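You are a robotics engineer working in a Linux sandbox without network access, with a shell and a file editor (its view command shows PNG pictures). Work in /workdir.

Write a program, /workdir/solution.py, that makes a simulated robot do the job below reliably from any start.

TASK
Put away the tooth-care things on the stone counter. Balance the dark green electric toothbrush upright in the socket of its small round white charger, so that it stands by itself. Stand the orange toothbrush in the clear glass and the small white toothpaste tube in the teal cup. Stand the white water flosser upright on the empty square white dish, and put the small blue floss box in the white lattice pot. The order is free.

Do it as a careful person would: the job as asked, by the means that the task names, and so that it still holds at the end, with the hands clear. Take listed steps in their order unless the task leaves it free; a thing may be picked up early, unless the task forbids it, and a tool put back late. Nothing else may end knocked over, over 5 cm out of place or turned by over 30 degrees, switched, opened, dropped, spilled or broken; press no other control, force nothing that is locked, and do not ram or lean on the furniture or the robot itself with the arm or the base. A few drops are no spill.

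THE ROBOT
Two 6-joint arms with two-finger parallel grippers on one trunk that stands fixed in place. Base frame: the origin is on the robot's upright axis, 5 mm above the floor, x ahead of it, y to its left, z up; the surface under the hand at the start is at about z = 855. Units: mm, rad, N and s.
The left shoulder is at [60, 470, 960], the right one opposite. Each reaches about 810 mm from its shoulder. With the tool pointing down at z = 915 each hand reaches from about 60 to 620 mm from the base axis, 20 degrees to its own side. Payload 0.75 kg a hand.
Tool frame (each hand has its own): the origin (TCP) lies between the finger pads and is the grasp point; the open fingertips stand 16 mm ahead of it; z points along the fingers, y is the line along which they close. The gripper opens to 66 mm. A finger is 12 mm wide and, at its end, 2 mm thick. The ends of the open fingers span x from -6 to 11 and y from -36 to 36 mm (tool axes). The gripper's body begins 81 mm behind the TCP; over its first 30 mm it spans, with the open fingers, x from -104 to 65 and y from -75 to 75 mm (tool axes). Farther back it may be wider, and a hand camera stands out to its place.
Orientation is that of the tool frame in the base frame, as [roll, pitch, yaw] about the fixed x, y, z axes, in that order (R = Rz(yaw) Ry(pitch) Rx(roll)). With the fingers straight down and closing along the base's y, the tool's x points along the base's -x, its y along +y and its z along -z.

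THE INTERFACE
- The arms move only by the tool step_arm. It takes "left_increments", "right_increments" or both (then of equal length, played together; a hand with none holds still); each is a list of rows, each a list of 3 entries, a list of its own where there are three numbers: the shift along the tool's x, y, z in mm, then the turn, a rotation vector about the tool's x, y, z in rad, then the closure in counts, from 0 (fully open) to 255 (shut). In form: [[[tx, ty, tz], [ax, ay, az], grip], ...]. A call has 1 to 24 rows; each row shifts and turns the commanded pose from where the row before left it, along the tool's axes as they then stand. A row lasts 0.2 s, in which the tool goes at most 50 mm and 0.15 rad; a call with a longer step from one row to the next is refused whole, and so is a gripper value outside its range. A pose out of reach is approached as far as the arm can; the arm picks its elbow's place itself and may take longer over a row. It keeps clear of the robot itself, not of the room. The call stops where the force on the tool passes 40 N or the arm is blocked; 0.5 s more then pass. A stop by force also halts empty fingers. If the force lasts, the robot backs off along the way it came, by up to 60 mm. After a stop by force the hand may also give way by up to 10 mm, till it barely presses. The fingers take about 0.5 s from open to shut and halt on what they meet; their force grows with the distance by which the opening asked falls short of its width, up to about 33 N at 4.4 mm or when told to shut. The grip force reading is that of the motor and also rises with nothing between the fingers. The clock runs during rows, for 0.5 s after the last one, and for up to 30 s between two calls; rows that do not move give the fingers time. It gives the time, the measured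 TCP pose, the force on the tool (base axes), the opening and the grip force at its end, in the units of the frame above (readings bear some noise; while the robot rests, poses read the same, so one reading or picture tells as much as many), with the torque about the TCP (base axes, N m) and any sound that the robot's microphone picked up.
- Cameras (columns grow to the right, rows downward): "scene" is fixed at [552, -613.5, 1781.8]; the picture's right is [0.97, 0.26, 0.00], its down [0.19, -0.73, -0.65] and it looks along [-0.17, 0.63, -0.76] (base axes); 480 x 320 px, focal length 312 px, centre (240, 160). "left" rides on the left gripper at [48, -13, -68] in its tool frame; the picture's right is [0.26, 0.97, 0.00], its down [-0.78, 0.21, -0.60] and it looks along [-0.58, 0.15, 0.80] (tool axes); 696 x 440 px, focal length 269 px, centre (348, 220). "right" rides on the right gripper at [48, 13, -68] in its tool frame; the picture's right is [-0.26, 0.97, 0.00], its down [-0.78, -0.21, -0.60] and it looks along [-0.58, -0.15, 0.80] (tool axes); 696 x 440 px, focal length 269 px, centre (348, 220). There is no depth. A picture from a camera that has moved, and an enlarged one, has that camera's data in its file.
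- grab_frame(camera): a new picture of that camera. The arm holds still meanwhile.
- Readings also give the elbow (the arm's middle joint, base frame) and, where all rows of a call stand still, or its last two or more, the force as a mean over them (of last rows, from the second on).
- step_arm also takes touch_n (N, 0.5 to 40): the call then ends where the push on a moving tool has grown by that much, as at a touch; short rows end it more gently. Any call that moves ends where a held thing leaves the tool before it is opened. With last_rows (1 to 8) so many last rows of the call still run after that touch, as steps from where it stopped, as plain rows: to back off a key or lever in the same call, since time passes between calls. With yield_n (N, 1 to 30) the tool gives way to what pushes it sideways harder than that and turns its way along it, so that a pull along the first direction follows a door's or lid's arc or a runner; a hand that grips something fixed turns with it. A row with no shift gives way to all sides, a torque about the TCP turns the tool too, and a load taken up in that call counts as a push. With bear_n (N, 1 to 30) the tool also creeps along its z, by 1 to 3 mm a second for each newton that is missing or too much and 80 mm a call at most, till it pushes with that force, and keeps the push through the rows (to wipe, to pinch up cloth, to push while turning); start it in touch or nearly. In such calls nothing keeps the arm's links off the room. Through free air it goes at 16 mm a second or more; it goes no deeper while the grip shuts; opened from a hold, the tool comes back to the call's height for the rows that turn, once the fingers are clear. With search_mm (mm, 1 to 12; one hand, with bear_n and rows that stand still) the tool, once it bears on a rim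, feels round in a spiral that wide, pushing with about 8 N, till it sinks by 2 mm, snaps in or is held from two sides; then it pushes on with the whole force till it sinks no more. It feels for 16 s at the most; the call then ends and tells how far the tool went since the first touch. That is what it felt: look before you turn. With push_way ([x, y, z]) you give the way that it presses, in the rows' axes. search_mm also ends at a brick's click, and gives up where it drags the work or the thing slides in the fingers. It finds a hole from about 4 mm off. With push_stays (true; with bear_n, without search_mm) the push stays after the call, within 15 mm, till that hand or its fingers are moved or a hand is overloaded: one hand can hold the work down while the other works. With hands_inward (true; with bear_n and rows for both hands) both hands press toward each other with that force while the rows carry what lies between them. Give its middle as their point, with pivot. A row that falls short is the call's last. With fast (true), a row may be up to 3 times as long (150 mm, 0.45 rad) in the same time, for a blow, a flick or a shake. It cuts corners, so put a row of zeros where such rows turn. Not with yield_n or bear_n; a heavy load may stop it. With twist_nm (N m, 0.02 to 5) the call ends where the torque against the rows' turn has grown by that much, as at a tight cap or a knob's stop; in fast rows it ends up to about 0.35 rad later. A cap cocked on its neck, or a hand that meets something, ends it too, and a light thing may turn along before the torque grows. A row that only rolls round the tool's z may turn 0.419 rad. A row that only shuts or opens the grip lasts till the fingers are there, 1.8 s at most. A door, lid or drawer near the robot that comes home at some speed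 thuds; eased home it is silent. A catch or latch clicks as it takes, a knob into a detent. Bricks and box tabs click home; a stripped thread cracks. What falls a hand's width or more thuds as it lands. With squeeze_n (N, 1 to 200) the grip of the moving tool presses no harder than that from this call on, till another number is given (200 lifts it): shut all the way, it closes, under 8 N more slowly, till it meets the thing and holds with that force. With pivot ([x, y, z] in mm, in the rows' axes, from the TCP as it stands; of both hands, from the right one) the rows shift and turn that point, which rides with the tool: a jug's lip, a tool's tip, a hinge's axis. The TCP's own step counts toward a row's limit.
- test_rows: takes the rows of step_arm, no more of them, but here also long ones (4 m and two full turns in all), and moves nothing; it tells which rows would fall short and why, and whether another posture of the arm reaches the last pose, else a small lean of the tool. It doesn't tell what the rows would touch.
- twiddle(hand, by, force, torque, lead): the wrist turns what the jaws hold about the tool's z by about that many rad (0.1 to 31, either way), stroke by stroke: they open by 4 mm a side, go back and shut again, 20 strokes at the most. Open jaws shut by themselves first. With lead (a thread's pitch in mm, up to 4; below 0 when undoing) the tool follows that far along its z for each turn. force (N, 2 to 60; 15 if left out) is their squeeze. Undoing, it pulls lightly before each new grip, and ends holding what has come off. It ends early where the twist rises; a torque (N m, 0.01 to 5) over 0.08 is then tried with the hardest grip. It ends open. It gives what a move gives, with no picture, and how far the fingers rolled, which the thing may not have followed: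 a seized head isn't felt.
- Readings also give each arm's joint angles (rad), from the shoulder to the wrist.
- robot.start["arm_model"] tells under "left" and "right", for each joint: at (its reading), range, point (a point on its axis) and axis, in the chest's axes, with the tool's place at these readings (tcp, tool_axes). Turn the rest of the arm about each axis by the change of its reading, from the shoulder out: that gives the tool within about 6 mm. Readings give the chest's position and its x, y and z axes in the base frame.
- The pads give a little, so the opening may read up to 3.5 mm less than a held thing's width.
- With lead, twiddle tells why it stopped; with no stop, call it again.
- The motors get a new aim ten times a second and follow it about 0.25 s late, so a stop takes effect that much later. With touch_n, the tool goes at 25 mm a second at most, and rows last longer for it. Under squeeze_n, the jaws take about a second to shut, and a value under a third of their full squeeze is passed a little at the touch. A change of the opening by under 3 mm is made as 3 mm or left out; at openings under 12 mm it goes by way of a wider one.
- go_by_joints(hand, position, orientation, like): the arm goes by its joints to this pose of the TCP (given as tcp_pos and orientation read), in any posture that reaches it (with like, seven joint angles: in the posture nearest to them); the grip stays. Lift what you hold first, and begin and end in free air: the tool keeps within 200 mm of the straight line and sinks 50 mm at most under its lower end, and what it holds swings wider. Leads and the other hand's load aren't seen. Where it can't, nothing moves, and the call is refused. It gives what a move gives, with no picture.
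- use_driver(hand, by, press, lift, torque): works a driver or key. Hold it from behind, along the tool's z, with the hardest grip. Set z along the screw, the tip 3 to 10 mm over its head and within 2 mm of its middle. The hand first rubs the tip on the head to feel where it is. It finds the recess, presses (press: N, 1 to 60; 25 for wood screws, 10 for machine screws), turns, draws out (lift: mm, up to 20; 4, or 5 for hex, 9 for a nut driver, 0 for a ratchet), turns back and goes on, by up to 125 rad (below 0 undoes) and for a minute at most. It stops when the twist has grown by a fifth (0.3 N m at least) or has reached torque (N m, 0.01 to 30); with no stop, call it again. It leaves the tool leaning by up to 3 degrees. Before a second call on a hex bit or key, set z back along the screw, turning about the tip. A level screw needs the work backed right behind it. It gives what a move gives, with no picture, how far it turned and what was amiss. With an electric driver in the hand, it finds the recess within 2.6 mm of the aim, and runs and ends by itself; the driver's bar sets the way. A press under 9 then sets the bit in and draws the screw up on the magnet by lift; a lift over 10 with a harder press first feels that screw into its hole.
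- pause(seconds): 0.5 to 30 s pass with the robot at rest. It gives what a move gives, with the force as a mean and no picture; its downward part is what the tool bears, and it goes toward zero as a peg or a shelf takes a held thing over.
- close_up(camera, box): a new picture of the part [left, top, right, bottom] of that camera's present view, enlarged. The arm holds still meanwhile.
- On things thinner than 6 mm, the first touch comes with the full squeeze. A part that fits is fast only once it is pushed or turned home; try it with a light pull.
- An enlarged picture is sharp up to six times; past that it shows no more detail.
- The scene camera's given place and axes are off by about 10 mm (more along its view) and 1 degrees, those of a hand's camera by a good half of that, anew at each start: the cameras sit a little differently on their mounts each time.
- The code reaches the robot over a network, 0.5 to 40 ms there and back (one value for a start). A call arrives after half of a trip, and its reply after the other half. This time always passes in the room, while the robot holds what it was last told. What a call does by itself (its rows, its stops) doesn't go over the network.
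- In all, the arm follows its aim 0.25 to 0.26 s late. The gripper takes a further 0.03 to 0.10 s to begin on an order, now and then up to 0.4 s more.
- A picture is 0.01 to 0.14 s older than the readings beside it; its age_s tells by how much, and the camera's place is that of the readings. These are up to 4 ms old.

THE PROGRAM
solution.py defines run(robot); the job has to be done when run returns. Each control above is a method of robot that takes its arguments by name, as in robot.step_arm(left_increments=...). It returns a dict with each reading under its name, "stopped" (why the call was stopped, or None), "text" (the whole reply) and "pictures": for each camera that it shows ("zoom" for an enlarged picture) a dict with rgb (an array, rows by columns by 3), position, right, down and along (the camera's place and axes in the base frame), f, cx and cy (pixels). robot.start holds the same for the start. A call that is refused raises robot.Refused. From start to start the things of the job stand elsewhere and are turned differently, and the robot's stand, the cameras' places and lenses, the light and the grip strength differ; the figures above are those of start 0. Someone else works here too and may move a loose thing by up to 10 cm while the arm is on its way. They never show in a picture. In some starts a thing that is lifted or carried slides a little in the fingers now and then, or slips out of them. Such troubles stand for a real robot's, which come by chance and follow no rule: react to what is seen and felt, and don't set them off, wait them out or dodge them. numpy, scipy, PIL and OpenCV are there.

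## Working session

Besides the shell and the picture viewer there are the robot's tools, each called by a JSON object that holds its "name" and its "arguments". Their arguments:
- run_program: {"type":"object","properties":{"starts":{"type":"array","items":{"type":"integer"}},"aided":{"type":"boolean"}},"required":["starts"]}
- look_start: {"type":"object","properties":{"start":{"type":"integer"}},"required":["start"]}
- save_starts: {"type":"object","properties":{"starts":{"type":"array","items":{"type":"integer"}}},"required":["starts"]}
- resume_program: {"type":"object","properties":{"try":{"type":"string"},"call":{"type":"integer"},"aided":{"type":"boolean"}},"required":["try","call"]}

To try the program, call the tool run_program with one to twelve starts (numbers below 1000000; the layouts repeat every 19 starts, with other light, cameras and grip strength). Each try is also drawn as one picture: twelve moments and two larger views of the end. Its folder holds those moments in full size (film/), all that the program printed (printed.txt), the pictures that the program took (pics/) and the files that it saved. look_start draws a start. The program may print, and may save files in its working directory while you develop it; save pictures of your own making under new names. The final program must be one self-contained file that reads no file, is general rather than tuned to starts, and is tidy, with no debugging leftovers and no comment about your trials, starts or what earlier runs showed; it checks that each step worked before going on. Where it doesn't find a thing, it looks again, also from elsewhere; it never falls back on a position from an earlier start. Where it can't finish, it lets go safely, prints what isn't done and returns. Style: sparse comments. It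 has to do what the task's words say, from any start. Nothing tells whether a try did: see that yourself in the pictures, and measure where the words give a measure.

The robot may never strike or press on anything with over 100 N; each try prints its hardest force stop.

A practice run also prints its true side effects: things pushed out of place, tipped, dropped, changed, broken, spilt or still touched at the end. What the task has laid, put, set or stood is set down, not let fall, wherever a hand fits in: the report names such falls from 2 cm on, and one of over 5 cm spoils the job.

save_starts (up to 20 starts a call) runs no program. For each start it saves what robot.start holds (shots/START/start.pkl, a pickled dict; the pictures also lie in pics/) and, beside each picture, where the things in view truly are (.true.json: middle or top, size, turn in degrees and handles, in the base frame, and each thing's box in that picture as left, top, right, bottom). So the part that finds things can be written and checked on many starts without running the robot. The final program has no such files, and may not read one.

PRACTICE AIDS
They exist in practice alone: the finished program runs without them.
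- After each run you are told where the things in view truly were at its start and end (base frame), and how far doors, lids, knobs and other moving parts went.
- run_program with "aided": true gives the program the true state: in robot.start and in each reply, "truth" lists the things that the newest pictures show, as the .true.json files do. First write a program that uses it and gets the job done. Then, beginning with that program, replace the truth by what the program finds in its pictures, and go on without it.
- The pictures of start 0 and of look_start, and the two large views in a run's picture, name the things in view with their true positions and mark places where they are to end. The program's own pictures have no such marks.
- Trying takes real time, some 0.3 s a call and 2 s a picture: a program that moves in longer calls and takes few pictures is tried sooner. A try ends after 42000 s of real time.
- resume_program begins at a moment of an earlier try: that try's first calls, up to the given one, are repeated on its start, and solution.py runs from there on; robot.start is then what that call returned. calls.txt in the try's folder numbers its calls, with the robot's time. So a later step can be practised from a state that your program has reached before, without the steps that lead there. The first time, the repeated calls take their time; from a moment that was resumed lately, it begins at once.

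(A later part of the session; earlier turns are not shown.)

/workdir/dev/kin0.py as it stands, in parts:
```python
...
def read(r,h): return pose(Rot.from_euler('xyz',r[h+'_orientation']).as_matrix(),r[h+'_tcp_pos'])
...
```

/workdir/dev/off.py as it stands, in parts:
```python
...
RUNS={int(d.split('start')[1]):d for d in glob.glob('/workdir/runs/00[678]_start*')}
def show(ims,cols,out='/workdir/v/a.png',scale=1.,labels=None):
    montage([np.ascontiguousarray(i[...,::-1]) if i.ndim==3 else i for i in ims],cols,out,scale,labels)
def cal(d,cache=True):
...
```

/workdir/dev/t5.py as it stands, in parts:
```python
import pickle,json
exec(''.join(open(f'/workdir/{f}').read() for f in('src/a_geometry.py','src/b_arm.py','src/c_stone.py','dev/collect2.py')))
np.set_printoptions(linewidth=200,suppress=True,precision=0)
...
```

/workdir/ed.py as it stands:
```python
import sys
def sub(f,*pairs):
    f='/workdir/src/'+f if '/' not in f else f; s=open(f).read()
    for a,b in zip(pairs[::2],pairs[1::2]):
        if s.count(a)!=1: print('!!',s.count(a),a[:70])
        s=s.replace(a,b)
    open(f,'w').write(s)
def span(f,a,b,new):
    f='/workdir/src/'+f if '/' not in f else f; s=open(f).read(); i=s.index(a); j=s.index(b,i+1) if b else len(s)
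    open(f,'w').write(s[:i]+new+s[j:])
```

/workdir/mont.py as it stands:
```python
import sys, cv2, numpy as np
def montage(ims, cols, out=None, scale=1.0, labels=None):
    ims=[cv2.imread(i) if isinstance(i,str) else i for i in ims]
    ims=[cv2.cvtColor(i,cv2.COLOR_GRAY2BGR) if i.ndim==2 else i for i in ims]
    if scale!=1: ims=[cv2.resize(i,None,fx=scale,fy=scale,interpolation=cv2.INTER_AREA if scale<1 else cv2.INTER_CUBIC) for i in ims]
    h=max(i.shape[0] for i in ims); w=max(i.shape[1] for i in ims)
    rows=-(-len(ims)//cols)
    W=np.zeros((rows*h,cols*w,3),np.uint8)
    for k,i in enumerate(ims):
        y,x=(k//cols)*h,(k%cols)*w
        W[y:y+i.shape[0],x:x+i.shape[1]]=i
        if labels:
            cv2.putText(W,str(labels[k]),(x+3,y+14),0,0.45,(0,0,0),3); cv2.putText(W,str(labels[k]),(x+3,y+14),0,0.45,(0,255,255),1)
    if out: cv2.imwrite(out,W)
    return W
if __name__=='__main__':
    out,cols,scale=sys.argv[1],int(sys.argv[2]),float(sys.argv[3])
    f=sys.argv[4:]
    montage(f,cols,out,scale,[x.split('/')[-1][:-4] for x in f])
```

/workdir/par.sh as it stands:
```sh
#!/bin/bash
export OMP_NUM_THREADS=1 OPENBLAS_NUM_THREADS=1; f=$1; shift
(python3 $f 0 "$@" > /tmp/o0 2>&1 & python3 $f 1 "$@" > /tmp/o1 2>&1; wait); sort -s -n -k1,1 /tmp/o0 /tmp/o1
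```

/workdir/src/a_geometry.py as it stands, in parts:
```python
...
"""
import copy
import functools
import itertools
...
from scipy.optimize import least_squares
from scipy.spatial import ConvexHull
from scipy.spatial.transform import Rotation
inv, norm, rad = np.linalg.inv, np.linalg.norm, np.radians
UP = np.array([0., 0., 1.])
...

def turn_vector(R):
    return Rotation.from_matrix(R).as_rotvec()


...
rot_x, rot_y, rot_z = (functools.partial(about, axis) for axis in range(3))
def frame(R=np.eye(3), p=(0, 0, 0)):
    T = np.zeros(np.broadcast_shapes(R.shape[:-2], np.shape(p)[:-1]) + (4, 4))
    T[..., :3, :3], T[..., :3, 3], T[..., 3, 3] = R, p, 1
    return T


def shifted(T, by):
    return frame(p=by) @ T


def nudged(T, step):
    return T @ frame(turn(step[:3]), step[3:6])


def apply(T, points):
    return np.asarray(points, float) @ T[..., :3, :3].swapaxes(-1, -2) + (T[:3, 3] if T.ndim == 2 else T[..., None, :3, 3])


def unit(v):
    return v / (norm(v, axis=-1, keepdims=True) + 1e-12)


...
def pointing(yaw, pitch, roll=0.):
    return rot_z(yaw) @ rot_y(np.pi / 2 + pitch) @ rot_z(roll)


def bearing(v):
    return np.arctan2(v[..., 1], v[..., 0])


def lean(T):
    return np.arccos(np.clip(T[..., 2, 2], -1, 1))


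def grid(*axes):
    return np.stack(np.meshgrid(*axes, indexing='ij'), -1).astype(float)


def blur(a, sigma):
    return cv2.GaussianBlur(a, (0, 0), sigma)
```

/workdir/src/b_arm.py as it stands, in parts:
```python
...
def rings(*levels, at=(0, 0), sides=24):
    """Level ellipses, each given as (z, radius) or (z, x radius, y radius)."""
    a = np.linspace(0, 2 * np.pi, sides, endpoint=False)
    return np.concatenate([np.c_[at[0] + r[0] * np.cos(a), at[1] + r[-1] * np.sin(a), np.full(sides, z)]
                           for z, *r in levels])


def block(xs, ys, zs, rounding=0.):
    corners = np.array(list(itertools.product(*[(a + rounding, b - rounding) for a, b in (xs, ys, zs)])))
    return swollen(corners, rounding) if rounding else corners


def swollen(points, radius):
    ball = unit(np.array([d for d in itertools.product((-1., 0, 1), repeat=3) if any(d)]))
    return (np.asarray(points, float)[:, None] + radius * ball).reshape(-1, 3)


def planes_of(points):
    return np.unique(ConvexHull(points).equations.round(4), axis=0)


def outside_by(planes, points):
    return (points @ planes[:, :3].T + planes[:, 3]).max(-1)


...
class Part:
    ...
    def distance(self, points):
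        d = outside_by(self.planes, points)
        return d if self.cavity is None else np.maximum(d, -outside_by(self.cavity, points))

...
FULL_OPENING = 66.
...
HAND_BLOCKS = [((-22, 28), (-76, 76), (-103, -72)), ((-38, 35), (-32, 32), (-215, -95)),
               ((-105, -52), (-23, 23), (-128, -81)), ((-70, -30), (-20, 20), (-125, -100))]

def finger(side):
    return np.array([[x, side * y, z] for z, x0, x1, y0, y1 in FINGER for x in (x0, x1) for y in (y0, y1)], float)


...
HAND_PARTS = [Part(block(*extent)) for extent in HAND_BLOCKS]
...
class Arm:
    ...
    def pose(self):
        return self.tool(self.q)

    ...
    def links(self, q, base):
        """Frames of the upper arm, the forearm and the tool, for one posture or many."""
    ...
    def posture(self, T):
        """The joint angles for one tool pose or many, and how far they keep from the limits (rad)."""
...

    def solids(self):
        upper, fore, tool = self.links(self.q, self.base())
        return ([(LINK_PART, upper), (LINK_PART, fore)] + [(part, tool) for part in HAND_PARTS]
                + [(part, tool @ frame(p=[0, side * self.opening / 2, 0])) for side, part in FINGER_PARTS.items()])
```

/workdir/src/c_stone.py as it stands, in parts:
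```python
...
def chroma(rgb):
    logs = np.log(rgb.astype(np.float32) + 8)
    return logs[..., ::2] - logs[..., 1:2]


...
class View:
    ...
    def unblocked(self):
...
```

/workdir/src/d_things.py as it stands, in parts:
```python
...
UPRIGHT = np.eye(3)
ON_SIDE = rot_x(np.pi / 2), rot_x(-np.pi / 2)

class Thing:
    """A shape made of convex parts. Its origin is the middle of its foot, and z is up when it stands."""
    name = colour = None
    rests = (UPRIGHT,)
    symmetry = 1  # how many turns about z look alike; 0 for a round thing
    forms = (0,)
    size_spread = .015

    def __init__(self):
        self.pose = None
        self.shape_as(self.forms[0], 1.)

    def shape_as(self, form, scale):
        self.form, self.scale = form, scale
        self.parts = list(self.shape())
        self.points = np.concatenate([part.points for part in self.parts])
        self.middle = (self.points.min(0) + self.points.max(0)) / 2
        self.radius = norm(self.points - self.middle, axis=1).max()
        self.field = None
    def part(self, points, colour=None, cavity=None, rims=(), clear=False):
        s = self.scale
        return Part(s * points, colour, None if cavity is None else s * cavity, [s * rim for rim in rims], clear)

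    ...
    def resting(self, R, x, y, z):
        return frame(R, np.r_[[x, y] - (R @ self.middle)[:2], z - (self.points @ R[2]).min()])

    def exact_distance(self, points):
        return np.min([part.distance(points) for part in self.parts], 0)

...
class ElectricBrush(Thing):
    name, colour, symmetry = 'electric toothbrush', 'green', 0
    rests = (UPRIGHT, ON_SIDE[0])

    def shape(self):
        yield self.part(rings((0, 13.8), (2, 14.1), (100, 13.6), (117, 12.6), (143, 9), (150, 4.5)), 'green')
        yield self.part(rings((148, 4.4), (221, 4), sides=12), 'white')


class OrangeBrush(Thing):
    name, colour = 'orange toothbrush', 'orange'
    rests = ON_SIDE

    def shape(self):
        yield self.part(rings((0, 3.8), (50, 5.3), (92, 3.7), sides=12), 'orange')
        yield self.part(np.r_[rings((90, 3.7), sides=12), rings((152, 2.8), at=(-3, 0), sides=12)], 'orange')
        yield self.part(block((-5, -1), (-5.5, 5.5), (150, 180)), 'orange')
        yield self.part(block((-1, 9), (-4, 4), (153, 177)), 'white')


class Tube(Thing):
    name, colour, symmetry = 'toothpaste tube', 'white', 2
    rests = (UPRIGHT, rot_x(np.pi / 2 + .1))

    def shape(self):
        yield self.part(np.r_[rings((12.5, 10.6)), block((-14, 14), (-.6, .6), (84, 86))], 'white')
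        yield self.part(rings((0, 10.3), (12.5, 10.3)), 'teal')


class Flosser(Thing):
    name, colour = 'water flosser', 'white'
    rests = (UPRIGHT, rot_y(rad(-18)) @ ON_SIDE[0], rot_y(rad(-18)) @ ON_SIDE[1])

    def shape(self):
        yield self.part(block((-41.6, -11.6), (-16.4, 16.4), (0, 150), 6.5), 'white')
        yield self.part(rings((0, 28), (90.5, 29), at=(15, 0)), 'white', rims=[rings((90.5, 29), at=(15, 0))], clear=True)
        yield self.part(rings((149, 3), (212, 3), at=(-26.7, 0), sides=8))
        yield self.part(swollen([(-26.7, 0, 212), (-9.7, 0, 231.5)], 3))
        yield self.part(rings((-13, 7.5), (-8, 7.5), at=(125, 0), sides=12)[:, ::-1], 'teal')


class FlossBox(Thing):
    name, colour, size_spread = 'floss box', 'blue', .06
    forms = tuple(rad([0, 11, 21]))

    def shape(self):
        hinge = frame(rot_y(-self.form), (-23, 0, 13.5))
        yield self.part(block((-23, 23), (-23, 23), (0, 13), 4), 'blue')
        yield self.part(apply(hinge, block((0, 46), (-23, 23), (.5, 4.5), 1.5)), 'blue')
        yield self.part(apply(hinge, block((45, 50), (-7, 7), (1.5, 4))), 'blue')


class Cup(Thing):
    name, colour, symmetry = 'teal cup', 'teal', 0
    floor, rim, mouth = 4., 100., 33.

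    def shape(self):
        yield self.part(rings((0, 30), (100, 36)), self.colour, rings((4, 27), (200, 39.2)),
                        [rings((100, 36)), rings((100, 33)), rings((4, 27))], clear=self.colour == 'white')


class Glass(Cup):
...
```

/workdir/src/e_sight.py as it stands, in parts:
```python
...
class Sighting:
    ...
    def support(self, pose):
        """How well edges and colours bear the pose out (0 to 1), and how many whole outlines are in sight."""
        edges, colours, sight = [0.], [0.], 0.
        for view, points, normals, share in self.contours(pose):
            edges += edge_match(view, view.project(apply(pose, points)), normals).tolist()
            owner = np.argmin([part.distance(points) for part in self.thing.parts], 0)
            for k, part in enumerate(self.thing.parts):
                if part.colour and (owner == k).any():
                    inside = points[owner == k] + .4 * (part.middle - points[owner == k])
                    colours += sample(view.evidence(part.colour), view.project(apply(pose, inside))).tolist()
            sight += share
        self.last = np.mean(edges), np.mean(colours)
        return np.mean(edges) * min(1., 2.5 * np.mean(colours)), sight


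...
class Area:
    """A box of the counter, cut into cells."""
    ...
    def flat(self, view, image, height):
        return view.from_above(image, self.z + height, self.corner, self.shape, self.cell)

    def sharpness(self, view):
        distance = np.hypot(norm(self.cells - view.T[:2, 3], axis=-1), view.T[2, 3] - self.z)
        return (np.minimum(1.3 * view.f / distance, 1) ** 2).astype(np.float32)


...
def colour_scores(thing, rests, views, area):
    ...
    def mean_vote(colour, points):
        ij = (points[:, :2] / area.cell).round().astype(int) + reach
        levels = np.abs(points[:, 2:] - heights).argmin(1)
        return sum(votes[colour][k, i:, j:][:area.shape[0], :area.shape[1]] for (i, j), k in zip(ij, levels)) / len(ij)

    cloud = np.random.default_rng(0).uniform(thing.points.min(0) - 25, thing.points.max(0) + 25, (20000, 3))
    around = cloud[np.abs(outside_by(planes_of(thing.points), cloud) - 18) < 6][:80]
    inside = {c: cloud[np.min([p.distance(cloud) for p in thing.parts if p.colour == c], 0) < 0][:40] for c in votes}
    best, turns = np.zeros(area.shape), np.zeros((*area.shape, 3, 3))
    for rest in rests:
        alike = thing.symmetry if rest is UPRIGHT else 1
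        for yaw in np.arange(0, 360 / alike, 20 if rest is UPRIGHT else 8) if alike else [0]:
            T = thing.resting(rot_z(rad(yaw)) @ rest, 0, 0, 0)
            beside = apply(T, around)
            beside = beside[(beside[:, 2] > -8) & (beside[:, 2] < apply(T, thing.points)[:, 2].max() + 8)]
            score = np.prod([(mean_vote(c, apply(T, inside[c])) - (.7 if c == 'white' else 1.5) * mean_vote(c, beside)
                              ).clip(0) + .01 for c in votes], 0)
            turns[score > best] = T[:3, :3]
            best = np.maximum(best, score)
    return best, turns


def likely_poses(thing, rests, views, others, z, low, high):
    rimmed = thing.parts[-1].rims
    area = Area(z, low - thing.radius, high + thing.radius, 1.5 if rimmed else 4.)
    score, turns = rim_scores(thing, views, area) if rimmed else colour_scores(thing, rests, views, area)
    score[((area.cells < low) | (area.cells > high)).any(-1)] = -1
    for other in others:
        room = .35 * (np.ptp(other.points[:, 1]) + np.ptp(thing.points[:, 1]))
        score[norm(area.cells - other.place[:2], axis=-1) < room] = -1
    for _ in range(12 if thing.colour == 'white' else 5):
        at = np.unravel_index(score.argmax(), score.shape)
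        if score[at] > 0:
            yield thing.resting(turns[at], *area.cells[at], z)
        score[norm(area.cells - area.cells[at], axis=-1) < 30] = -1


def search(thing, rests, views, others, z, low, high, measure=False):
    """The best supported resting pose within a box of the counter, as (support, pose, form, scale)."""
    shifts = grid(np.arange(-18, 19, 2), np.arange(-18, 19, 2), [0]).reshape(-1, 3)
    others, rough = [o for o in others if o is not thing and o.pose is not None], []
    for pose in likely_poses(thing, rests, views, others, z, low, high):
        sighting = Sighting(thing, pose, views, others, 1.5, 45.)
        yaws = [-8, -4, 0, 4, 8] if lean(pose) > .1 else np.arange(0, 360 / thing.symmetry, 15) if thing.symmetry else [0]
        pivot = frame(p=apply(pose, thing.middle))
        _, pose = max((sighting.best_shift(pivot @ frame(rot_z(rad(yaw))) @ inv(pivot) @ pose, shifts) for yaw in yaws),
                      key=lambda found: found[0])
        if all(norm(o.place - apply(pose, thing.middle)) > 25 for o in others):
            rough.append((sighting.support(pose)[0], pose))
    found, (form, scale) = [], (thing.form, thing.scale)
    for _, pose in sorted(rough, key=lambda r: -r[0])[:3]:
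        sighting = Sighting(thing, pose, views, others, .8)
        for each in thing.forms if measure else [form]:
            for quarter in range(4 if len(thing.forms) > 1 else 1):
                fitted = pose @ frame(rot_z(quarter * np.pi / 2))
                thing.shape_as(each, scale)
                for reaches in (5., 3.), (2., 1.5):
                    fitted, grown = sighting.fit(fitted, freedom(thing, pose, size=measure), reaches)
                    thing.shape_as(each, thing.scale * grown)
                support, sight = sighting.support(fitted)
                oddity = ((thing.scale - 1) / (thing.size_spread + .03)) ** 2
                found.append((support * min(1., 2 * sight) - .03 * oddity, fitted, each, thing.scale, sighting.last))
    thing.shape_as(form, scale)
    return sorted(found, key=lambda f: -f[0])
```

View /workdir/v/a.png

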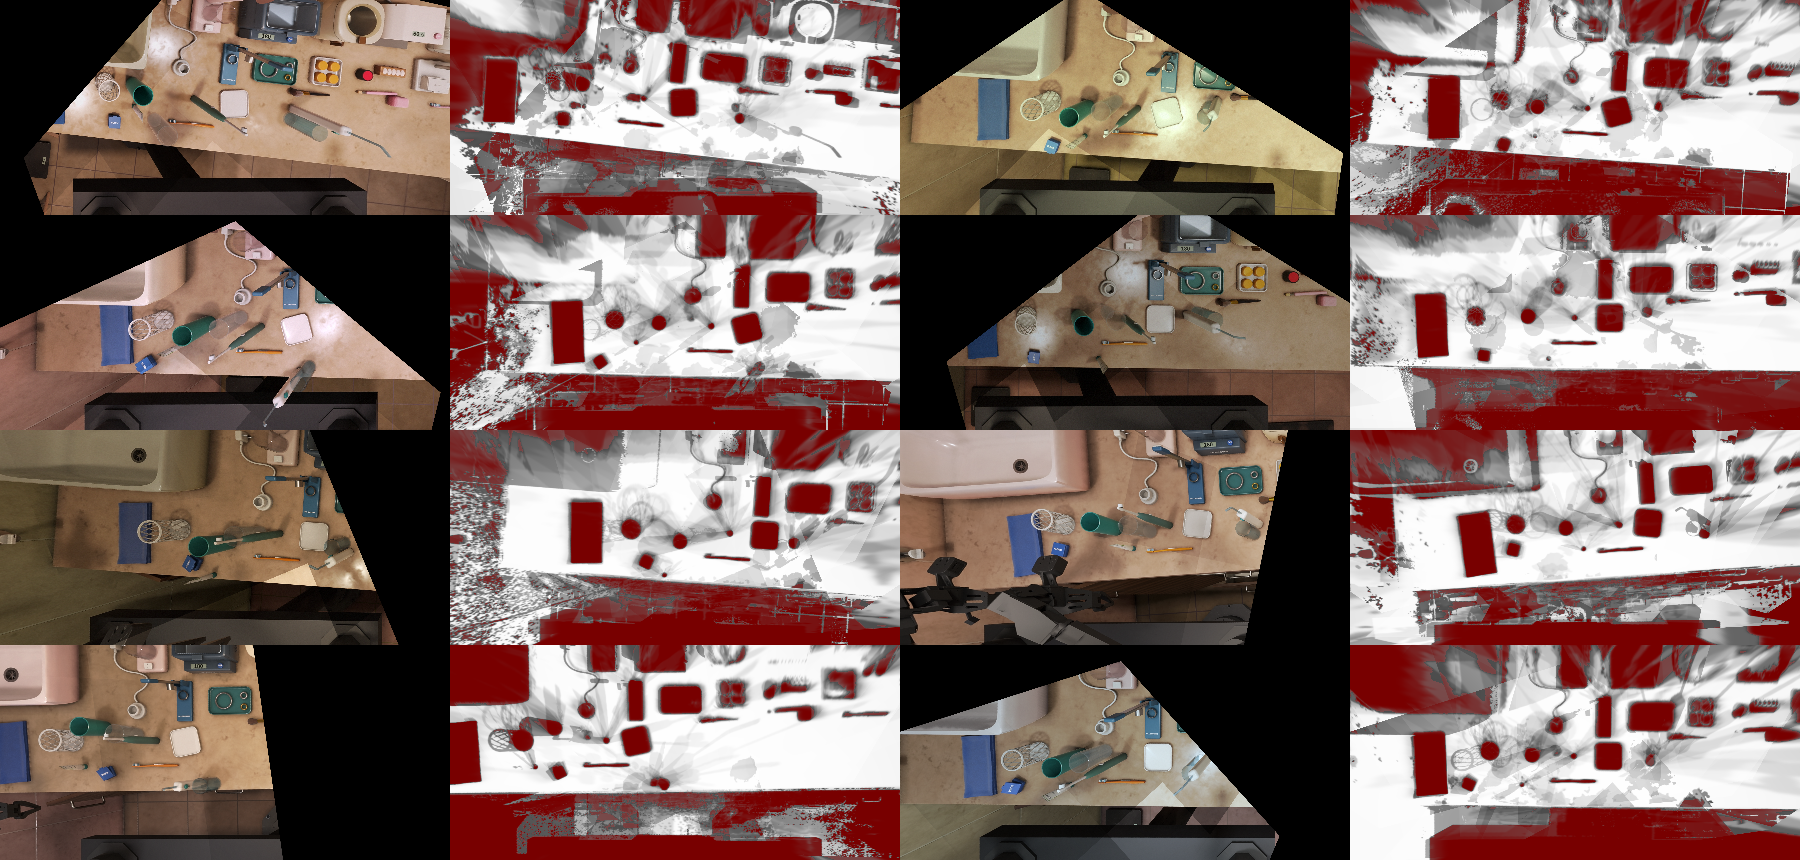

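```bash
cd /workdir && python3 - <<'E'
from ed import *
sub('a_geometry.py','from scipy.spatial import ConvexHull','from scipy.sparse.csgraph import dijkstra\nfrom scipy.spatial import ConvexHull',
'''def turn_vector(R):''','''def turns(vectors):
    return Rotation.from_rotvec(vectors).as_matrix()


def turn_vector(R):''',
'''def nudged(T, step):''','''def backed(T, by):
    return T @ frame(p=-by * UP)


def nudged(T, step):''',
'''def blur(a, sigma):''','''def combinations(*axes):
    return grid(*axes).reshape(-1, len(axes)).T


def blur(a, sigma):''','import copy\n','import collections\nimport copy\n')
sub('b_arm.py','((-70, -30), (-20, 20), (-125, -100))]','((-70, -30), (-20, 20), (-125, -100)),\n               ((30, 66), (-28, 28), (-95, -58))]',
'''    def solids(self):
        upper, fore, tool = self.links(self.q, self.base())''','''    def solids(self, q=None):
        upper, fore, tool = self.links(self.q if q is None else q, self.base())''')
sub('d_things.py','''class Thing:
''','''TIP, PAD = np.array([4.5, 0, 10]), np.array([3., 0, 0])
ALL_ROUND = np.arange(0, 360, 15)


def tool_poses(points, pad, yaw, pitch, roll):
    R = pointing(rad(yaw), rad(pitch), rad(roll))
    return frame(R, points - R @ pad)


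class Thing:
''',
'''    size_spread = .015

''','''    size_spread = .015
    squeeze = 200.
    play = 2.5  # how far from its aim it may be set down

''',
'''    def exact_distance(self, points):''','''    def goals(self):
        """Poses on a holder's floor, seen from the middle of that floor, and their costs."""
        yaw = np.arange(0, 360, 10)
        return frame(rot_z(rad(yaw))), 0. * yaw

    def exact_distance(self, points):''',
'''        yield self.part(rings((148, 4.4), (221, 4), sides=12), 'white')
''','''        yield self.part(rings((148, 4.4), (221, 4), sides=12), 'white')

    def grasps(self):
        """Tool poses in the thing's frame, the widths between the fingers, and costs."""
        yaw, pitch, roll = combinations(ALL_ROUND, range(10, 50, 5), (0, 180))
        return tool_poses(118 * self.scale * UP, PAD, yaw, pitch, roll), 26 + 0 * yaw, 0 * yaw
''',
'''    rests = (UPRIGHT, ON_SIDE[0])
''','''    rests = (UPRIGHT, ON_SIDE[0])
    play = .9
''',
'''        yield self.part(block((-1, 9), (-4, 4), (153, 177)), 'white')
''','''        yield self.part(block((-1, 9), (-4, 4), (153, 177)), 'white')

    def grasps(self):
        at, yaw, pitch, roll = combinations((105, 120, 132), (90, 270), range(0, 70, 8), (0, 180))
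        points = self.scale * np.c_[(90 - at) / 21, 0 * at, at]
        return tool_poses(points, TIP + 2 * UP, yaw, pitch, roll), 7 + 0 * at, ((pitch - 30) / 50) ** 2

    def goals(self):
        toward, yaw = combinations(ALL_ROUND[::3], ALL_ROUND)
        way = rot_z(rad(toward))
        return frame(turns(way[..., 1] * .34) @ rot_z(rad(yaw)), 1.2 * UP - 7 * way[..., 0]), 0 * yaw
''',
'''        yield self.part(rings((0, 10.3), (12.5, 10.3)), 'teal')
''','''        yield self.part(rings((0, 10.3), (12.5, 10.3)), 'teal')

    def grasps(self):
        yaw, pitch, roll = combinations(range(0, 360, 90), range(40, 91, 5), (0, 180))
        by_edges = yaw % 180 > 0
        points = np.where(by_edges, 76, 72)[:, None] * self.scale * UP
        return tool_poses(points, TIP, yaw, pitch, roll), np.where(by_edges, 27, 7), 1. * by_edges

    def goals(self):
        yaw, x, y, z = combinations(ALL_ROUND, (-10, 0, 10), (-10, 0, 10), (0, 12))
        return frame(rot_z(rad(yaw)), np.c_[x, y, z]), np.hypot(x, y) / 30 + z / 2
''',
'''    rests = (UPRIGHT, rot_x(np.pi / 2 + .1))
''','''    rests = (UPRIGHT, rot_x(np.pi / 2 + .1))
    squeeze = 8.
''',
'''sides=12)[:, ::-1], 'teal')
''','''sides=12)[:, ::-1], 'teal')

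    def grasps(self):
        yaw, pitch, roll = combinations((0, 180), range(5, 65, 5), (0, 180))
        return tool_poses(self.scale * np.array([-27, 0, 127]), PAD, yaw, pitch, roll), 33 + 0 * yaw, yaw / 360
''',
'''        yield self.part(apply(hinge, block((45, 50), (-7, 7), (1.5, 4))), 'blue')
''','''        yield self.part(apply(hinge, block((45, 50), (-7, 7), (1.5, 4))), 'blue')

    def grasps(self):
        yaw, pitch, roll = combinations((0, 180), range(25, 91, 5), (0, 180))
        points = np.c_[-12 * np.cos(rad(yaw)), 0 * yaw, 6.5 + 0 * yaw]
        return tool_poses(self.scale * points, TIP + 2 * UP, yaw, pitch, roll), 46 * self.scale + 0 * yaw, 0 * yaw

    def goals(self):
        yaw, tilt, z = combinations(ALL_ROUND, range(-75, 76, 15), range(44, 76, 4))
        R = rot_z(rad(yaw)) @ rot_y(rad(tilt))
        return frame(R, z[:, None] * UP - R @ self.middle), z / 4
''')
sub('e_sight.py','''        self.last = np.mean(edges), np.mean(colours)
        return np.mean(edges) * min(1., 2.5 * np.mean(colours)), sight''','''        return np.mean(edges) * min(1., (5 if self.thing.colour == 'white' else 2.5) * np.mean(colours)), sight''',
', thing.scale, sighting.last))',', thing.scale))','''    return sorted(found, key=lambda f: -f[0])''','''    return max(found, key=lambda f: f[0], default=(0., None, form, scale))''',
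'best, turns = np.zeros(area.shape)','best, attitudes = np.zeros(area.shape)','            turns[score > best]','            attitudes[score > best]','return best, turns','return best, attitudes','score, turns = rim','score, attitudes = rim','thing.resting(turns[at]','thing.resting(attitudes[at]')
E
cat > src/f_plan.py <<'E'
# ---------------------------------------------------------------- planning

def strewn(points, step):
    """Points about `step` apart on the surface of a convex body."""
    hull = ConvexHull(points)
    weights = np.array([(i, j, 20 - i - j) for i in range(21) for j in range(21 - i)]) / 20
    cloud = np.r_[points[hull.vertices], (weights @ points[hull.simplices]).reshape(-1, 3)]
    return cloud[np.unique((cloud / step).round(), axis=0, return_index=True)[1]]


HAND_POINTS = np.concatenate([strewn(part.points, 17) for part in HAND_PARTS])
FINGER_POINTS = strewn(finger(1), 7)
FOREARM_POINTS = rings(*[(z, 36) for z in range(120, 331, 35)], sides=6)
APPROACH, LIFT, LOW_CLUTTER, HIGH_CLUTTER = 55., 25., 32., 160.
Plan = collections.namedtuple('Plan', 'cost arm grasp width goal')


def finger_points(opening):
    one = FINGER_POINTS + np.multiply.outer(opening, [0, .5, 0])[..., None, :]
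    return np.concatenate([one, one * [1, -1, 1]], -2)


def surface_points(thing):
    return np.concatenate([strewn(part.points, 9) for part in thing.parts])


def wide_open(width):
    return np.minimum(width + 24, FULL_OPENING)


def ajar(width):
    return np.minimum(width + 9, FULL_OPENING)


def squeezed(gap, least, ample):
    return np.where(gap < least, np.inf, 3 * ((ample - gap).clip(0) / (ample - least)) ** 2)


class Room:
    """What the arms keep clear of. Whatever lies beyond the things of the job is taken to be tall."""

    def __init__(self, z, things, views):
        self.z, self.things = z, things
        self.area = area = Area(z, np.array([100, -900]), np.array([960, 900]), 4.)
        votes = np.zeros((*area.shape, 2), np.float32)
        for view in views:
            free = view.unblocked()
            stony = norm(chroma(blur(view.rgb, 1.)) - view.tint, axis=-1) < .13
            layers = blur(cv2.merge([stony * (view.rgb[..., 0] > 45) * free, free]), 1.)
            votes += area.flat(view, layers, 0) * area.sharpness(view)[..., None]
        covered = (votes[..., 0] < .3 * (votes[..., 1] + .02)).astype(np.uint8)
        for thing in self.placed():
            covered[self.inside(apply(thing.pose, thing.points)) > -14] = 0
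        covered = cv2.morphologyEx(covered, cv2.MORPH_OPEN, np.ones((3, 3), np.uint8))
        self.bare = cv2.distanceTransform(1 - covered, cv2.DIST_L2, 5) * area.cell
        self.among = self.inside([thing.place for thing in self.placed()])
        patches = cv2.connectedComponents(covered)[1]
        covered[np.isin(patches, patches[:45])] = 0
        self.from_low = cv2.distanceTransform(1 - covered, cv2.DIST_L2, 5) * area.cell
        places = np.array([thing.place for thing in self.placed()])
        self.from_high = 60 + self.inside(np.r_[places, places * [.6, 0, 1] - [0, 900, 0], places * [.6, 0, 1] + [0, 900, 0]])
        self.wall = max(places[:, 1].max() + 200, 630)

    def inside(self, points):
        return -outside_by(planes_of(swollen(np.multiply(points, [1, 1, 0]), 1) * [1, 1, 1e5]),
                           np.dstack([self.area.cells, np.zeros(self.area.shape)]))

    def placed(self, *but):
        return [thing for thing in self.things if thing.pose is not None and thing not in but]

    def gap(self, points, things):
        """For each set of points, its least distance from the things."""
        low, high = points.min(-2), points.max(-2)
        gap = np.full(points.shape[:-2], 30.)
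        for thing in things:
            corners = apply(thing.pose, thing.points)
            near = ((low < corners.max(0) + 30) & (high > corners.min(0) - 30)).all(-1)
            if near.any():
                gap[near] = np.minimum(gap[near], thing.distance(points[near]).min(-1))
        return gap

    def clutter_gap(self, points):
        i, j = np.moveaxis(((points[..., :2] - self.area.corner) / self.area.cell).astype(int), -1, 0)
        at, height = (i.clip(0, self.area.shape[0] - 1), j.clip(0, self.area.shape[1] - 1)), points[..., 2] - self.z
        return np.minimum(np.maximum(self.from_low[at], height - LOW_CLUTTER),
                          np.maximum(self.from_high[at], height - HIGH_CLUTTER)).min(-1)

    def frame_gap(self, arm, points):
        """The least distance from the counter, the wall and the arm's own base."""
        base = np.maximum(norm(points[..., :2] - arm.shoulder[:2], axis=-1) - 100, points[..., 2] - arm.shoulder[2] - 90)
        return np.min([points[..., 2] - self.z, self.wall - points[..., 1], base], (0, -1))

    def crowding(self, arm, ways, opening, close, load=None):
        """The cost of each row of tool poses. The fingers may come very near the thing `close`."""
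        hand, fingers = apply(ways, HAND_POINTS), apply(ways, finger_points(opening)[..., None, :, :])
        others = self.placed(close, load)
        close = [close] if close else []
        cost = (squeezed(np.minimum(self.gap(hand, others), self.frame_gap(arm, hand)), 6, 28)
                + squeezed(self.gap(hand, close), 6, 20) + squeezed(self.gap(fingers, others), 3, 20)
                + squeezed(self.gap(fingers, close), 1, 7) + (10 - self.clutter_gap(hand)).clip(0) / 10)
        return cost.max(-1)


def strain(arm, ways):
    """The cost of the postures for each row of tool poses."""
    q, spare = arm.posture(ways)
    swing = np.abs(np.diff(q, axis=-2)).max((-2, -1))
    cost = 12 * (.3 - spare.min(-1)).clip(0) ** 2 + swing ** 2 + .03 * (q[..., 0, 3::2] ** 2).sum(-1)
    return np.where((spare.min(-1) > 0) & (swing < 1.2), cost, np.inf)


def rise(thing, poses, holder):
    """How far the thing has to be lifted from these poses to be clear of the holder."""
    lowest = apply(poses, thing.points)[..., 2].min(-1)
    return np.maximum(holder.pose[2, 3] + holder.rim * holder.scale + 16 - lowest, LIFT) if holder else LIFT + 0 * lowest


def way_out(T, height):
    """The poses by which the open hand leaves: back along the fingers, but straight up out of a deep holder."""
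    out = np.where(np.asarray(height)[..., None] > 0, unit(UP - .5 * T[..., :3, 2]), -T[..., :3, 2])
    return [shifted(T, out * share * APPROACH) for share in (.25, .5, 1)]


def picks(room, arm, thing):
    grasps, widths, costs = thing.grasps()
    T = thing.pose @ grasps
    sunk = (room.z + 1 - apply(T, finger_points(wide_open(widths)))[..., 2].min(-1)).clip(0)
    T = shifted(T, sunk[:, None] * UP)
    ways = np.stack([backed(T, APPROACH), backed(T, APPROACH / 2), T, shifted(T, LIFT * UP)], 1)
    costs = costs + strain(arm, ways) + np.where(sunk < 3, sunk / 5, np.inf)
    ok = np.flatnonzero(np.isfinite(costs))
    costs[ok] += room.crowding(arm, ways[ok, :3], wide_open(widths[ok]), thing)
    return [Plan(costs[k], arm, inv(thing.pose) @ T[k], widths[k], None) for k in np.argsort(costs) if costs[k] < np.inf]


def puts(room, thing, plans, holder, goals, costs):
    """Completes the plans by a goal each, the cheapest first."""
    floor = holder.pose[:3, 3] + holder.floor * UP if holder else np.zeros(3)
    poses, options, ready = shifted(goals, floor), [], []
    heights = rise(thing, poses, holder)[:, None] * UP
    for plan in plans:
        T = poses @ plan.grasp
        ways = np.stack([shifted(T, heights), shifted(T, heights / 2), T, *way_out(T, depth_in(holder, T))], 1)
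        least = plan.cost + costs + strain(plan.arm, ways)
        ok = np.flatnonzero(np.isfinite(least))
        tight = squeezed(room.gap(apply(T[ok], finger_points(ajar(plan.width))), [holder] if holder else []), 1, 7)
        options += [(least[k] + t, least[k], plan, goals[k], ways[k]) for k, t in zip(ok, tight) if t < np.inf]
    for count, (bound, cost, plan, goal, way) in enumerate(sorted(options, key=lambda option: option[0])):
        while ready and ready[0].cost <= bound + count / 300:
            yield ready.pop(0)
        cost += room.crowding(plan.arm, way, ajar(plan.width), holder, thing)
        if cost < np.inf:
            ready = sorted(ready + [plan._replace(cost=cost, goal=goal)], key=lambda p: p.cost)
    yield from ready


def depth_in(holder, T):
    return holder.pose[2, 3] + holder.rim + 10 - T[..., 2, 3] if holder else 0 * T[..., 2, 3]


def best_plan(room, arms, thing, holder):
    plans = sorted((plan for arm in arms for plan in picks(room, arm, thing)), key=lambda p: p.cost)
    return next(puts(room, thing, plans[:40], holder, *thing.goals()), None)


def joint_line(arm, a, b, level=None):
    """Postures from a to b, or None; `level` is a direction in the tool frame that keeps pointing up."""
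    Q = np.linspace(a, b, int(np.abs((b - a) * [1, 1, .8, .4, .4, .3]).max() / .025) + 2)
    if level is None:
        return Q
    T = arm.tool(Q)
    tilt = np.cross(T[:, :3, :3] @ level, UP)
    T[:, :3, :3] = turns(tilt - np.linspace(tilt[0], tilt[-1], len(T))) @ T[:, :3, :3]
    Q, spare = arm.posture(T)
    return Q if spare.min() > -.03 and np.abs(np.diff(Q, axis=0)).max() < .25 and norm(tilt, axis=1).max() < .7 else None


def route(room, arm, goal, opening, load=None, grasp=None):
    """A clear way to the posture `goal`, found among a few dozen postures on the way, or None."""
    start, rng = arm.q, np.random.default_rng(0)
    ends = arm.tool(np.array([start, goal]))
    own = np.r_[HAND_POINTS, finger_points(opening)]
    level = None
    if load:
        own = np.r_[own, apply(inv(grasp), surface_points(load))]
        level = grasp[2, :3] if lean(ends @ inv(grasp)).max() < .4 else None

    def gaps(Q):
        _, fore, T = arm.links(Q, arm.base())
        points = np.concatenate([apply(T, own), apply(fore, FOREARM_POINTS)], 1)
        return (np.c_[room.gap(points, room.placed(load)), room.frame_gap(arm, points) + 5, room.clutter_gap(points) + 10],
                norm(T[:, None, :3, 3] - ends[:, :3, 3], axis=-1))

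    at_ends = gaps(np.array([start, goal]))[0]

    def clear(Q, margin):
        gap, distances = gaps(Q)
        return (gap > np.minimum((at_ends - 2 + margin / 150 * distances[..., None]).min(1), margin)).all(1)

    share = rng.uniform(-.3, 1.3, (150, 1)).clip(0, 1)
    T = arm.tool(start + share * (goal - start))
    if level is not None:
        T[:, :3, :3] = turns(np.cross(T[:, :3, :3] @ level, UP)) @ T[:, :3, :3]
    offsets = rng.uniform([-200, -120, 0], [30, 120, 260], (150, 3)) * rng.uniform(.15, 1, (150, 1))
    offsets[::3, :2] = 0
    Q, spare = arm.posture(shifted(T, offsets))
    for margin in (24, 14, 7):
        nodes = np.r_[[start, goal], Q[(spare > 0) & clear(Q, margin)]]
        places = arm.tool(nodes)[:, :3, 3]
        lengths = norm(places[:, None] - places, axis=-1) + 60 * norm(nodes[:, None] - nodes, axis=-1) + 40
        lines = {}
        while len(lines) < 250:
            before = dijkstra(lengths, indices=1, return_predecessors=True)[1]
            if before[0] < 0:
                break
            i, way = 0, []
            while i != 1:
                j = before[i]
                if (i, j) not in lines:
                    line = joint_line(arm, nodes[i], nodes[j], level)
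                    lines[i, j] = line if line is not None and clear(line, margin).all() else None
                if lines[i, j] is None:
                    lengths[i, j] = lengths[j, i] = np.inf
                    lengths[max(i, j)] += 10
                    break
                way.append(lines[i, j])
                i = j
            else:
                return np.concatenate(way)
    return None


E
cat > dev/t20.py <<'E'
exec(open('/workdir/dev/off.py').read())
ks=[int(a) for a in sys.argv[2:]] or sorted(RUNS)
def ypr(T): return '(%d,%d,%s)'%(np.degrees(bearing(T[:3,2])),np.degrees(-np.arcsin(T[2,2])),'u' if T[2,0]<0 else 'o')
for k in ks[int(sys.argv[1])::2]:
    tr,arms,ov,stone,views,zooms=cal(RUNS[k]); th=pickle.load(open(RUNS[k]+'/things.pkl','rb')); D={type(t):t for t in th}
    room=Room(stone.z,th,[ov]+views); s=''
    for A,B in((ElectricBrush,Charger),(Tube,Cup),(FlossBox,Pot),(OrangeBrush,Glass),(Flosser,Dish)):
        t,h=D[A],D[B]; t0=time.time(); p=best_plan(room,arms,t,h)
        if p is None: s+=' | %s NONE(%d)'%(A.__name__[:6],sum(len(picks(room,a,t)) for a in arms)); continue
        a=p.arm; T=t.pose@p.grasp; goal=shifted(p.goal,h.pose[:3,3]+h.floor*UP); t1=time.time()
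        a.motors=np.array([0,-.4,1.6,0,1.6,0]); r1=route(room,a,a.posture(backed(T,APPROACH))[0],wide_open(p.width))
        a.motors=a.posture(shifted(T,LIFT*UP))[0]-a.offset
        r2=route(room,a,a.posture(shifted(goal@p.grasp,rise(t,goal,h)*UP))[0],p.width,t,p.grasp)
        s+=' | %s %s %.1f %s%s z%d %s%s %.0f+%.0fs'%(A.__name__[:3],a.name[0],p.cost,ypr(T),ypr(goal@p.grasp),apply(p.goal,t.points)[:,2].min(),'!!' if r1 is None else '','##' if r2 is None else '',t1-t0,time.time()-t1)
        t.pose=goal if A is not FlossBox else h.pose
    print(k,s,flush=True)
E
time ./par.sh dev/t20.py
```

```text
19  | Ele l 0.2 (0,34,u)(-10,35,u) z0  1+0s | Tub l 1.9 (-3,75,u)(-15,75,u) z0  0+1s | Flo l 18.5 (-2,65,u)(-29,40,o) z50  1+0s | Ora l 1.3 (-2,86,o)(44,19,o) z0  0+1s | Flo r 0.7 (-14,20,o)(89,19,o) z0 ## 0+1s
20  | Ele l 2.6 (0,19,u)(-59,20,u) z0  1+1s | Tub l 1.6 (-2,69,u)(0,70,u) z0  0+0s | Flo l 18.3 (62,60,o)(-29,45,u) z48  2+1s | Ora l 1.0 (-56,81,u)(26,17,o) z0  0+1s | Flo r 0.2 (-29,39,u)(19,40,u) z0  0+1s
21  | Ele r 0.3 (104,20,u)(55,20,u) z0  1+1s | Tub l 1.7 (-112,70,u)(0,70,u) z0  0+0s | Flo l 19.5 (-21,69,u)(45,65,o) z50  3+0s | Ora l 1.1 (-60,80,u)(11,12,o) z0  0+1s | Flo r 0.7 (-55,25,o)(110,24,o) z0 ## 0+1s
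22  | Ele r 0.2 (59,34,u)(49,35,u) z0  1+0s | Tub l 3.0 (5,59,u)(-45,59,u) z0  0+1s | Flo l 19.8 (-90,64,o)(-14,40,u) z48  3+1s | Ora r 1.5 (-1,82,o)(90,19,o) z0  0+1s | Flo r 0.7 (53,24,o)(-60,24,o) z0 ## 0+1s
23  | Ele l 0.3 (0,24,u)(-59,24,u) z0  1+1s | Tub l 1.4 (-62,65,u)(-45,65,u) z0  0+0s | Flo l 18.4 (-88,60,o)(-29,45,u) z44  4+0s | Ora l 3.0 (7,85,o)(0,19,o) z0  0+1s | Flo r 0.2 (-58,39,u)(50,40,u) z0  0+2s
24  | Ele r 0.2 (104,29,u)(55,29,u) z0  1+0s | Tub l 3.7 (-108,60,u)(-45,59,u) z0  0+1s | Flo l 19.2 (123,60,o)(-60,45,u) z45  4+0s | Ora r 0.7 (-69,72,o)(27,34,u) z0  0+1s | Flo r 0.2 (-64,24,o)(-59,24,o) z0  0+1s
25  | Ele l 1.8 (-14,24,o)(-65,24,o) z0 ## 1+1s | Tub l 1.4 (-29,84,u)(-29,85,u) z0  1+0s | Flo l 19.8 (71,55,o)(-30,50,u) z42  1+1s | Ora l 0.8 (1,85,o)(15,18,o) z0  0+1s | Flo r 0.9 (12,20,o)(-30,20,o) z0  1+0s
26  | Ele l 0.1 (-29,34,u)(-20,35,u) z0  1+0s | Tub l 1.2 (-97,80,u)(-30,79,u) z0  0+1s | Flo l 18.7 (-128,74,o)(-14,59,u) z48  3+1s | Ora l 0.8 (-48,79,u)(41,21,o) z0  0+1s | Flo r 1.0 (29,20,o)(-30,19,o) z0 ## 0+1s
27  | Electr NONE(123) | Tub l 1.6 (-38,69,u)(0,69,u) z0  0+0s | Flo l 17.7 (81,60,o)(-15,60,u) z44  4+0s | Ora l 1.0 (-79,65,o)(-36,40,u) z0  0+1s | Flo r 3.0 (102,59,u)(29,59,u) z0  0+0s
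28  | Ele r 0.2 (89,34,u)(49,35,u) z0  1+0s | Tub l 1.6 (17,64,u)(-45,65,u) z0  0+1s | Flo l 17.9 (62,60,o)(-30,60,u) z48  4+0s | Ora l 3.2 (-80,73,u)(-5,15,o) z0  0+1s | Flo r 0.7 (73,24,o)(120,24,o) z0  0+0s
29  | Ele r 0.2 (104,30,u)(45,29,u) z0  1+0s | Tub r 6.9 (116,54,u)(45,54,u) z12  0+0s | Flo l 20.8 (63,60,o)(-14,45,u) z45  2+1s | Ora r 6.3 (-2,84,u)(90,19,u) z0  0+1s | Flo r 0.2 (30,40,u)(29,40,u) z0  0+0s
30  | Ele l 0.1 (-14,29,u)(-45,29,u) z0  1+0s | Tub l 1.5 (36,69,u)(0,69,u) z0  0+0s | Flo l 21.1 (58,85,u)(-29,50,o) z52  0+1s | Ora l 0.9 (-1,83,o)(44,19,o) z0  0+2s | Flo r 0.7 (65,25,o)(-30,24,o) z0 ## 0+1s
31  | Ele r 0.2 (89,25,u)(49,24,u) z0  0+1s | Tub l 8.6 (-80,44,u)(-45,45,u) z12  0+0s | Flo l 19.5 (-13,60,o)(-14,60,u) z42  2+1s | Orange NONE(0) | Flo r 0.8 (-27,24,o)(-50,24,o) z0  0+0s
32  | Ele r 0.2 (89,34,u)(49,35,u) z0  1+0s | Tub l 1.7 (-37,64,u)(-45,65,u) z0  0+1s | Flo l 18.1 (-50,65,o)(-29,55,u) z45  3+0s | Orange NONE(0) | Flo r 1.1 (-13,25,o)(-60,24,o) z0  0+0s
33  | Ele l 0.7 (29,19,o)(49,20,o) z0  1+0s | Tub l 1.5 (65,69,u)(0,70,u) z0  0+0s | Flo l 19.9 (25,55,o)(44,50,u) z47  3+0s | Ora l 1.0 (2,82,o)(44,19,o) z0  0+1s | Flo l 0.1 (-94,39,u)(-50,40,u) z0  0+0s
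34  | Ele l 0.4 (0,34,u)(-50,35,u) z0  1+1s | Tub l 0.3 (22,84,u)(-30,85,u) z0  1+0s | Flo l 21.9 (-62,64,o)(-59,39,u) z46  4+0s | Ora l 3.1 (8,84,o)(0,19,o) z0  0+1s | Flo l 0.1 (-85,29,u)(-40,29,u) z0  0+0s
35  | Ele l 1.2 (15,29,u)(-54,29,u) z0  1+0s | Tub l 0.3 (-57,84,u)(-29,85,u) z0  1+0s | Flo l 18.9 (-91,59,o)(-29,45,u) z48  5+0s | Ora l 1.5 (2,81,o)(44,19,o) z0  0+1s | Flo l 0.1 (-60,34,u)(-30,35,u) z0  0+0s
36  | Ele r 2.9 (74,9,u)(55,10,u) z0  1+1s | Tub l 1.1 (51,79,u)(-30,80,u) z0  1+1s | Flo l 19.8 (65,55,u)(-60,50,o) z46  4+0s | Ora l 1.5 (4,85,o)(0,19,o) z0  0+1s | Flo r 0.7 (-61,24,o)(-40,24,o) z0  0+0s
37  | Ele l 0.4 (0,24,o)(-59,24,o) z0 ## 1+1s | Tub l 0.4 (47,84,u)(-14,85,u) z0  1+1s | Flo l 20.1 (-37,60,o)(15,45,u) z46  2+0s | Ora l 2.1 (4,84,u)(16,9,u) z0  0+1s | Flo r 0.8 (38,20,o)(-30,20,o) z0 ## 0+1s
real	1m22.380s
user	2m34.184s
sys	0m3.940s
```

```bash
cd /workdir && python3 - <<'E'
from ed import *
sub('f_plan.py','plans[:40]','plans','''        least = plan.cost + costs + strain(plan.arm, ways)
''','''        swing = np.abs(plan.arm.posture(ways[:, 0])[0] - plan.arm.posture(thing.pose @ plan.grasp)[0]).max(-1)
        least = plan.cost + costs + strain(plan.arm, ways) + np.where(swing < 3, swing ** 2 / 8, np.inf)
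''')
sub('d_things.py','''combinations((105, 120, 132), (90, 270), range(0, 70, 8), (0, 180))''','''combinations((90, 105, 118, 130), (90, 270), range(-8, 70, 8), (0, 180))''')
E
cat > dev/t21.py <<'E'
exec(open('/workdir/dev/off.py').read())
ims=[]
for k in (29,31,32):
    tr,arms,ov,stone,views,zooms=cal(RUNS[k]); th=pickle.load(open(RUNS[k]+'/things.pkl','rb')); D={type(t):t for t in th}
    t=D[OrangeBrush]; print(k,apply(inv(t.pose),D[Glass].pose[:3,3]))
    ims+=[v.rgb for v in zooms['toothbrush'][-3:]]
for k in (19,25,30):
    tr,arms,ov,stone,views,zooms=cal(RUNS[k]); ims+=[v.rgb for v in zooms['dental floss box'][-3:]]
show(ims,3,scale=.6)
E
python3 dev/t21.py; ./par.sh dev/t20.py 19 25 27 29 31 32
```

```text
29 [ 94.1   13.99 166.12]
31 [ 78.03  13.82 165.39]
32 [ 70.42  13.15 165.53]
19  | Ele l 0.2 (29,29,u)(10,29,u) z0  1+0s | Tub l 2.0 (-3,75,u)(-15,75,u) z0  1+1s | Flo l 18.9 (-2,65,u)(-29,40,o) z50  1+0s | Ora l 1.3 (-2,86,o)(44,19,o) z0  0+1s | Flo r 0.8 (-14,20,o)(19,19,o) z0  0+0s
25  | Ele l 1.1 (-29,44,u)(-30,45,u) z0  1+0s | Tub l 1.5 (-29,84,u)(-29,85,u) z0  1+0s | Flo l 19.9 (71,55,o)(-30,50,u) z42  1+1s | Ora l 1.0 (1,85,o)(29,18,o) z0  0+1s | Flo r 1.0 (12,20,o)(19,20,o) z0  1+0s
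27  | Ele l 2.9 (-14,29,u)(-55,29,u) z0  1+1s | Tub l 1.7 (-38,69,u)(0,69,u) z0  1+0s | Flo l 17.7 (81,60,o)(-15,60,u) z44  3+0s | Ora l 1.1 (-79,65,o)(-8,36,u) z0  0+1s | Flo r 3.1 (102,59,u)(80,59,u) z0  0+0s
29  | Ele r 0.3 (89,30,u)(49,29,u) z0  1+0s | Tub r 7.1 (116,54,u)(45,54,u) z12  0+0s | Flo l 20.9 (63,60,o)(-45,60,u) z45  1+1s | Ora r 5.7 (52,80,u)(106,-2,u) z0  0+1s | Flo r 0.2 (30,40,u)(40,40,u) z0  0+0s
31  | Ele r 0.3 (89,25,u)(49,24,u) z0  0+1s | Tub l 8.7 (-80,44,u)(-45,45,u) z12  0+0s | Flo l 19.9 (-13,60,o)(-59,60,u) z42  1+1s | Orange NONE(7) | Flo r 0.8 (-27,24,o)(-30,24,o) z0  0+0s
32  | Ele r 0.3 (104,29,u)(55,29,u) z0  1+0s | Tub l 1.9 (-37,64,u)(-45,65,u) z0  0+0s | Flo l 18.3 (-50,65,o)(15,55,u) z45  2+0s | Orange NONE(7) | Flo r 1.2 (-13,25,o)(-10,24,o) z0  0+0s
```

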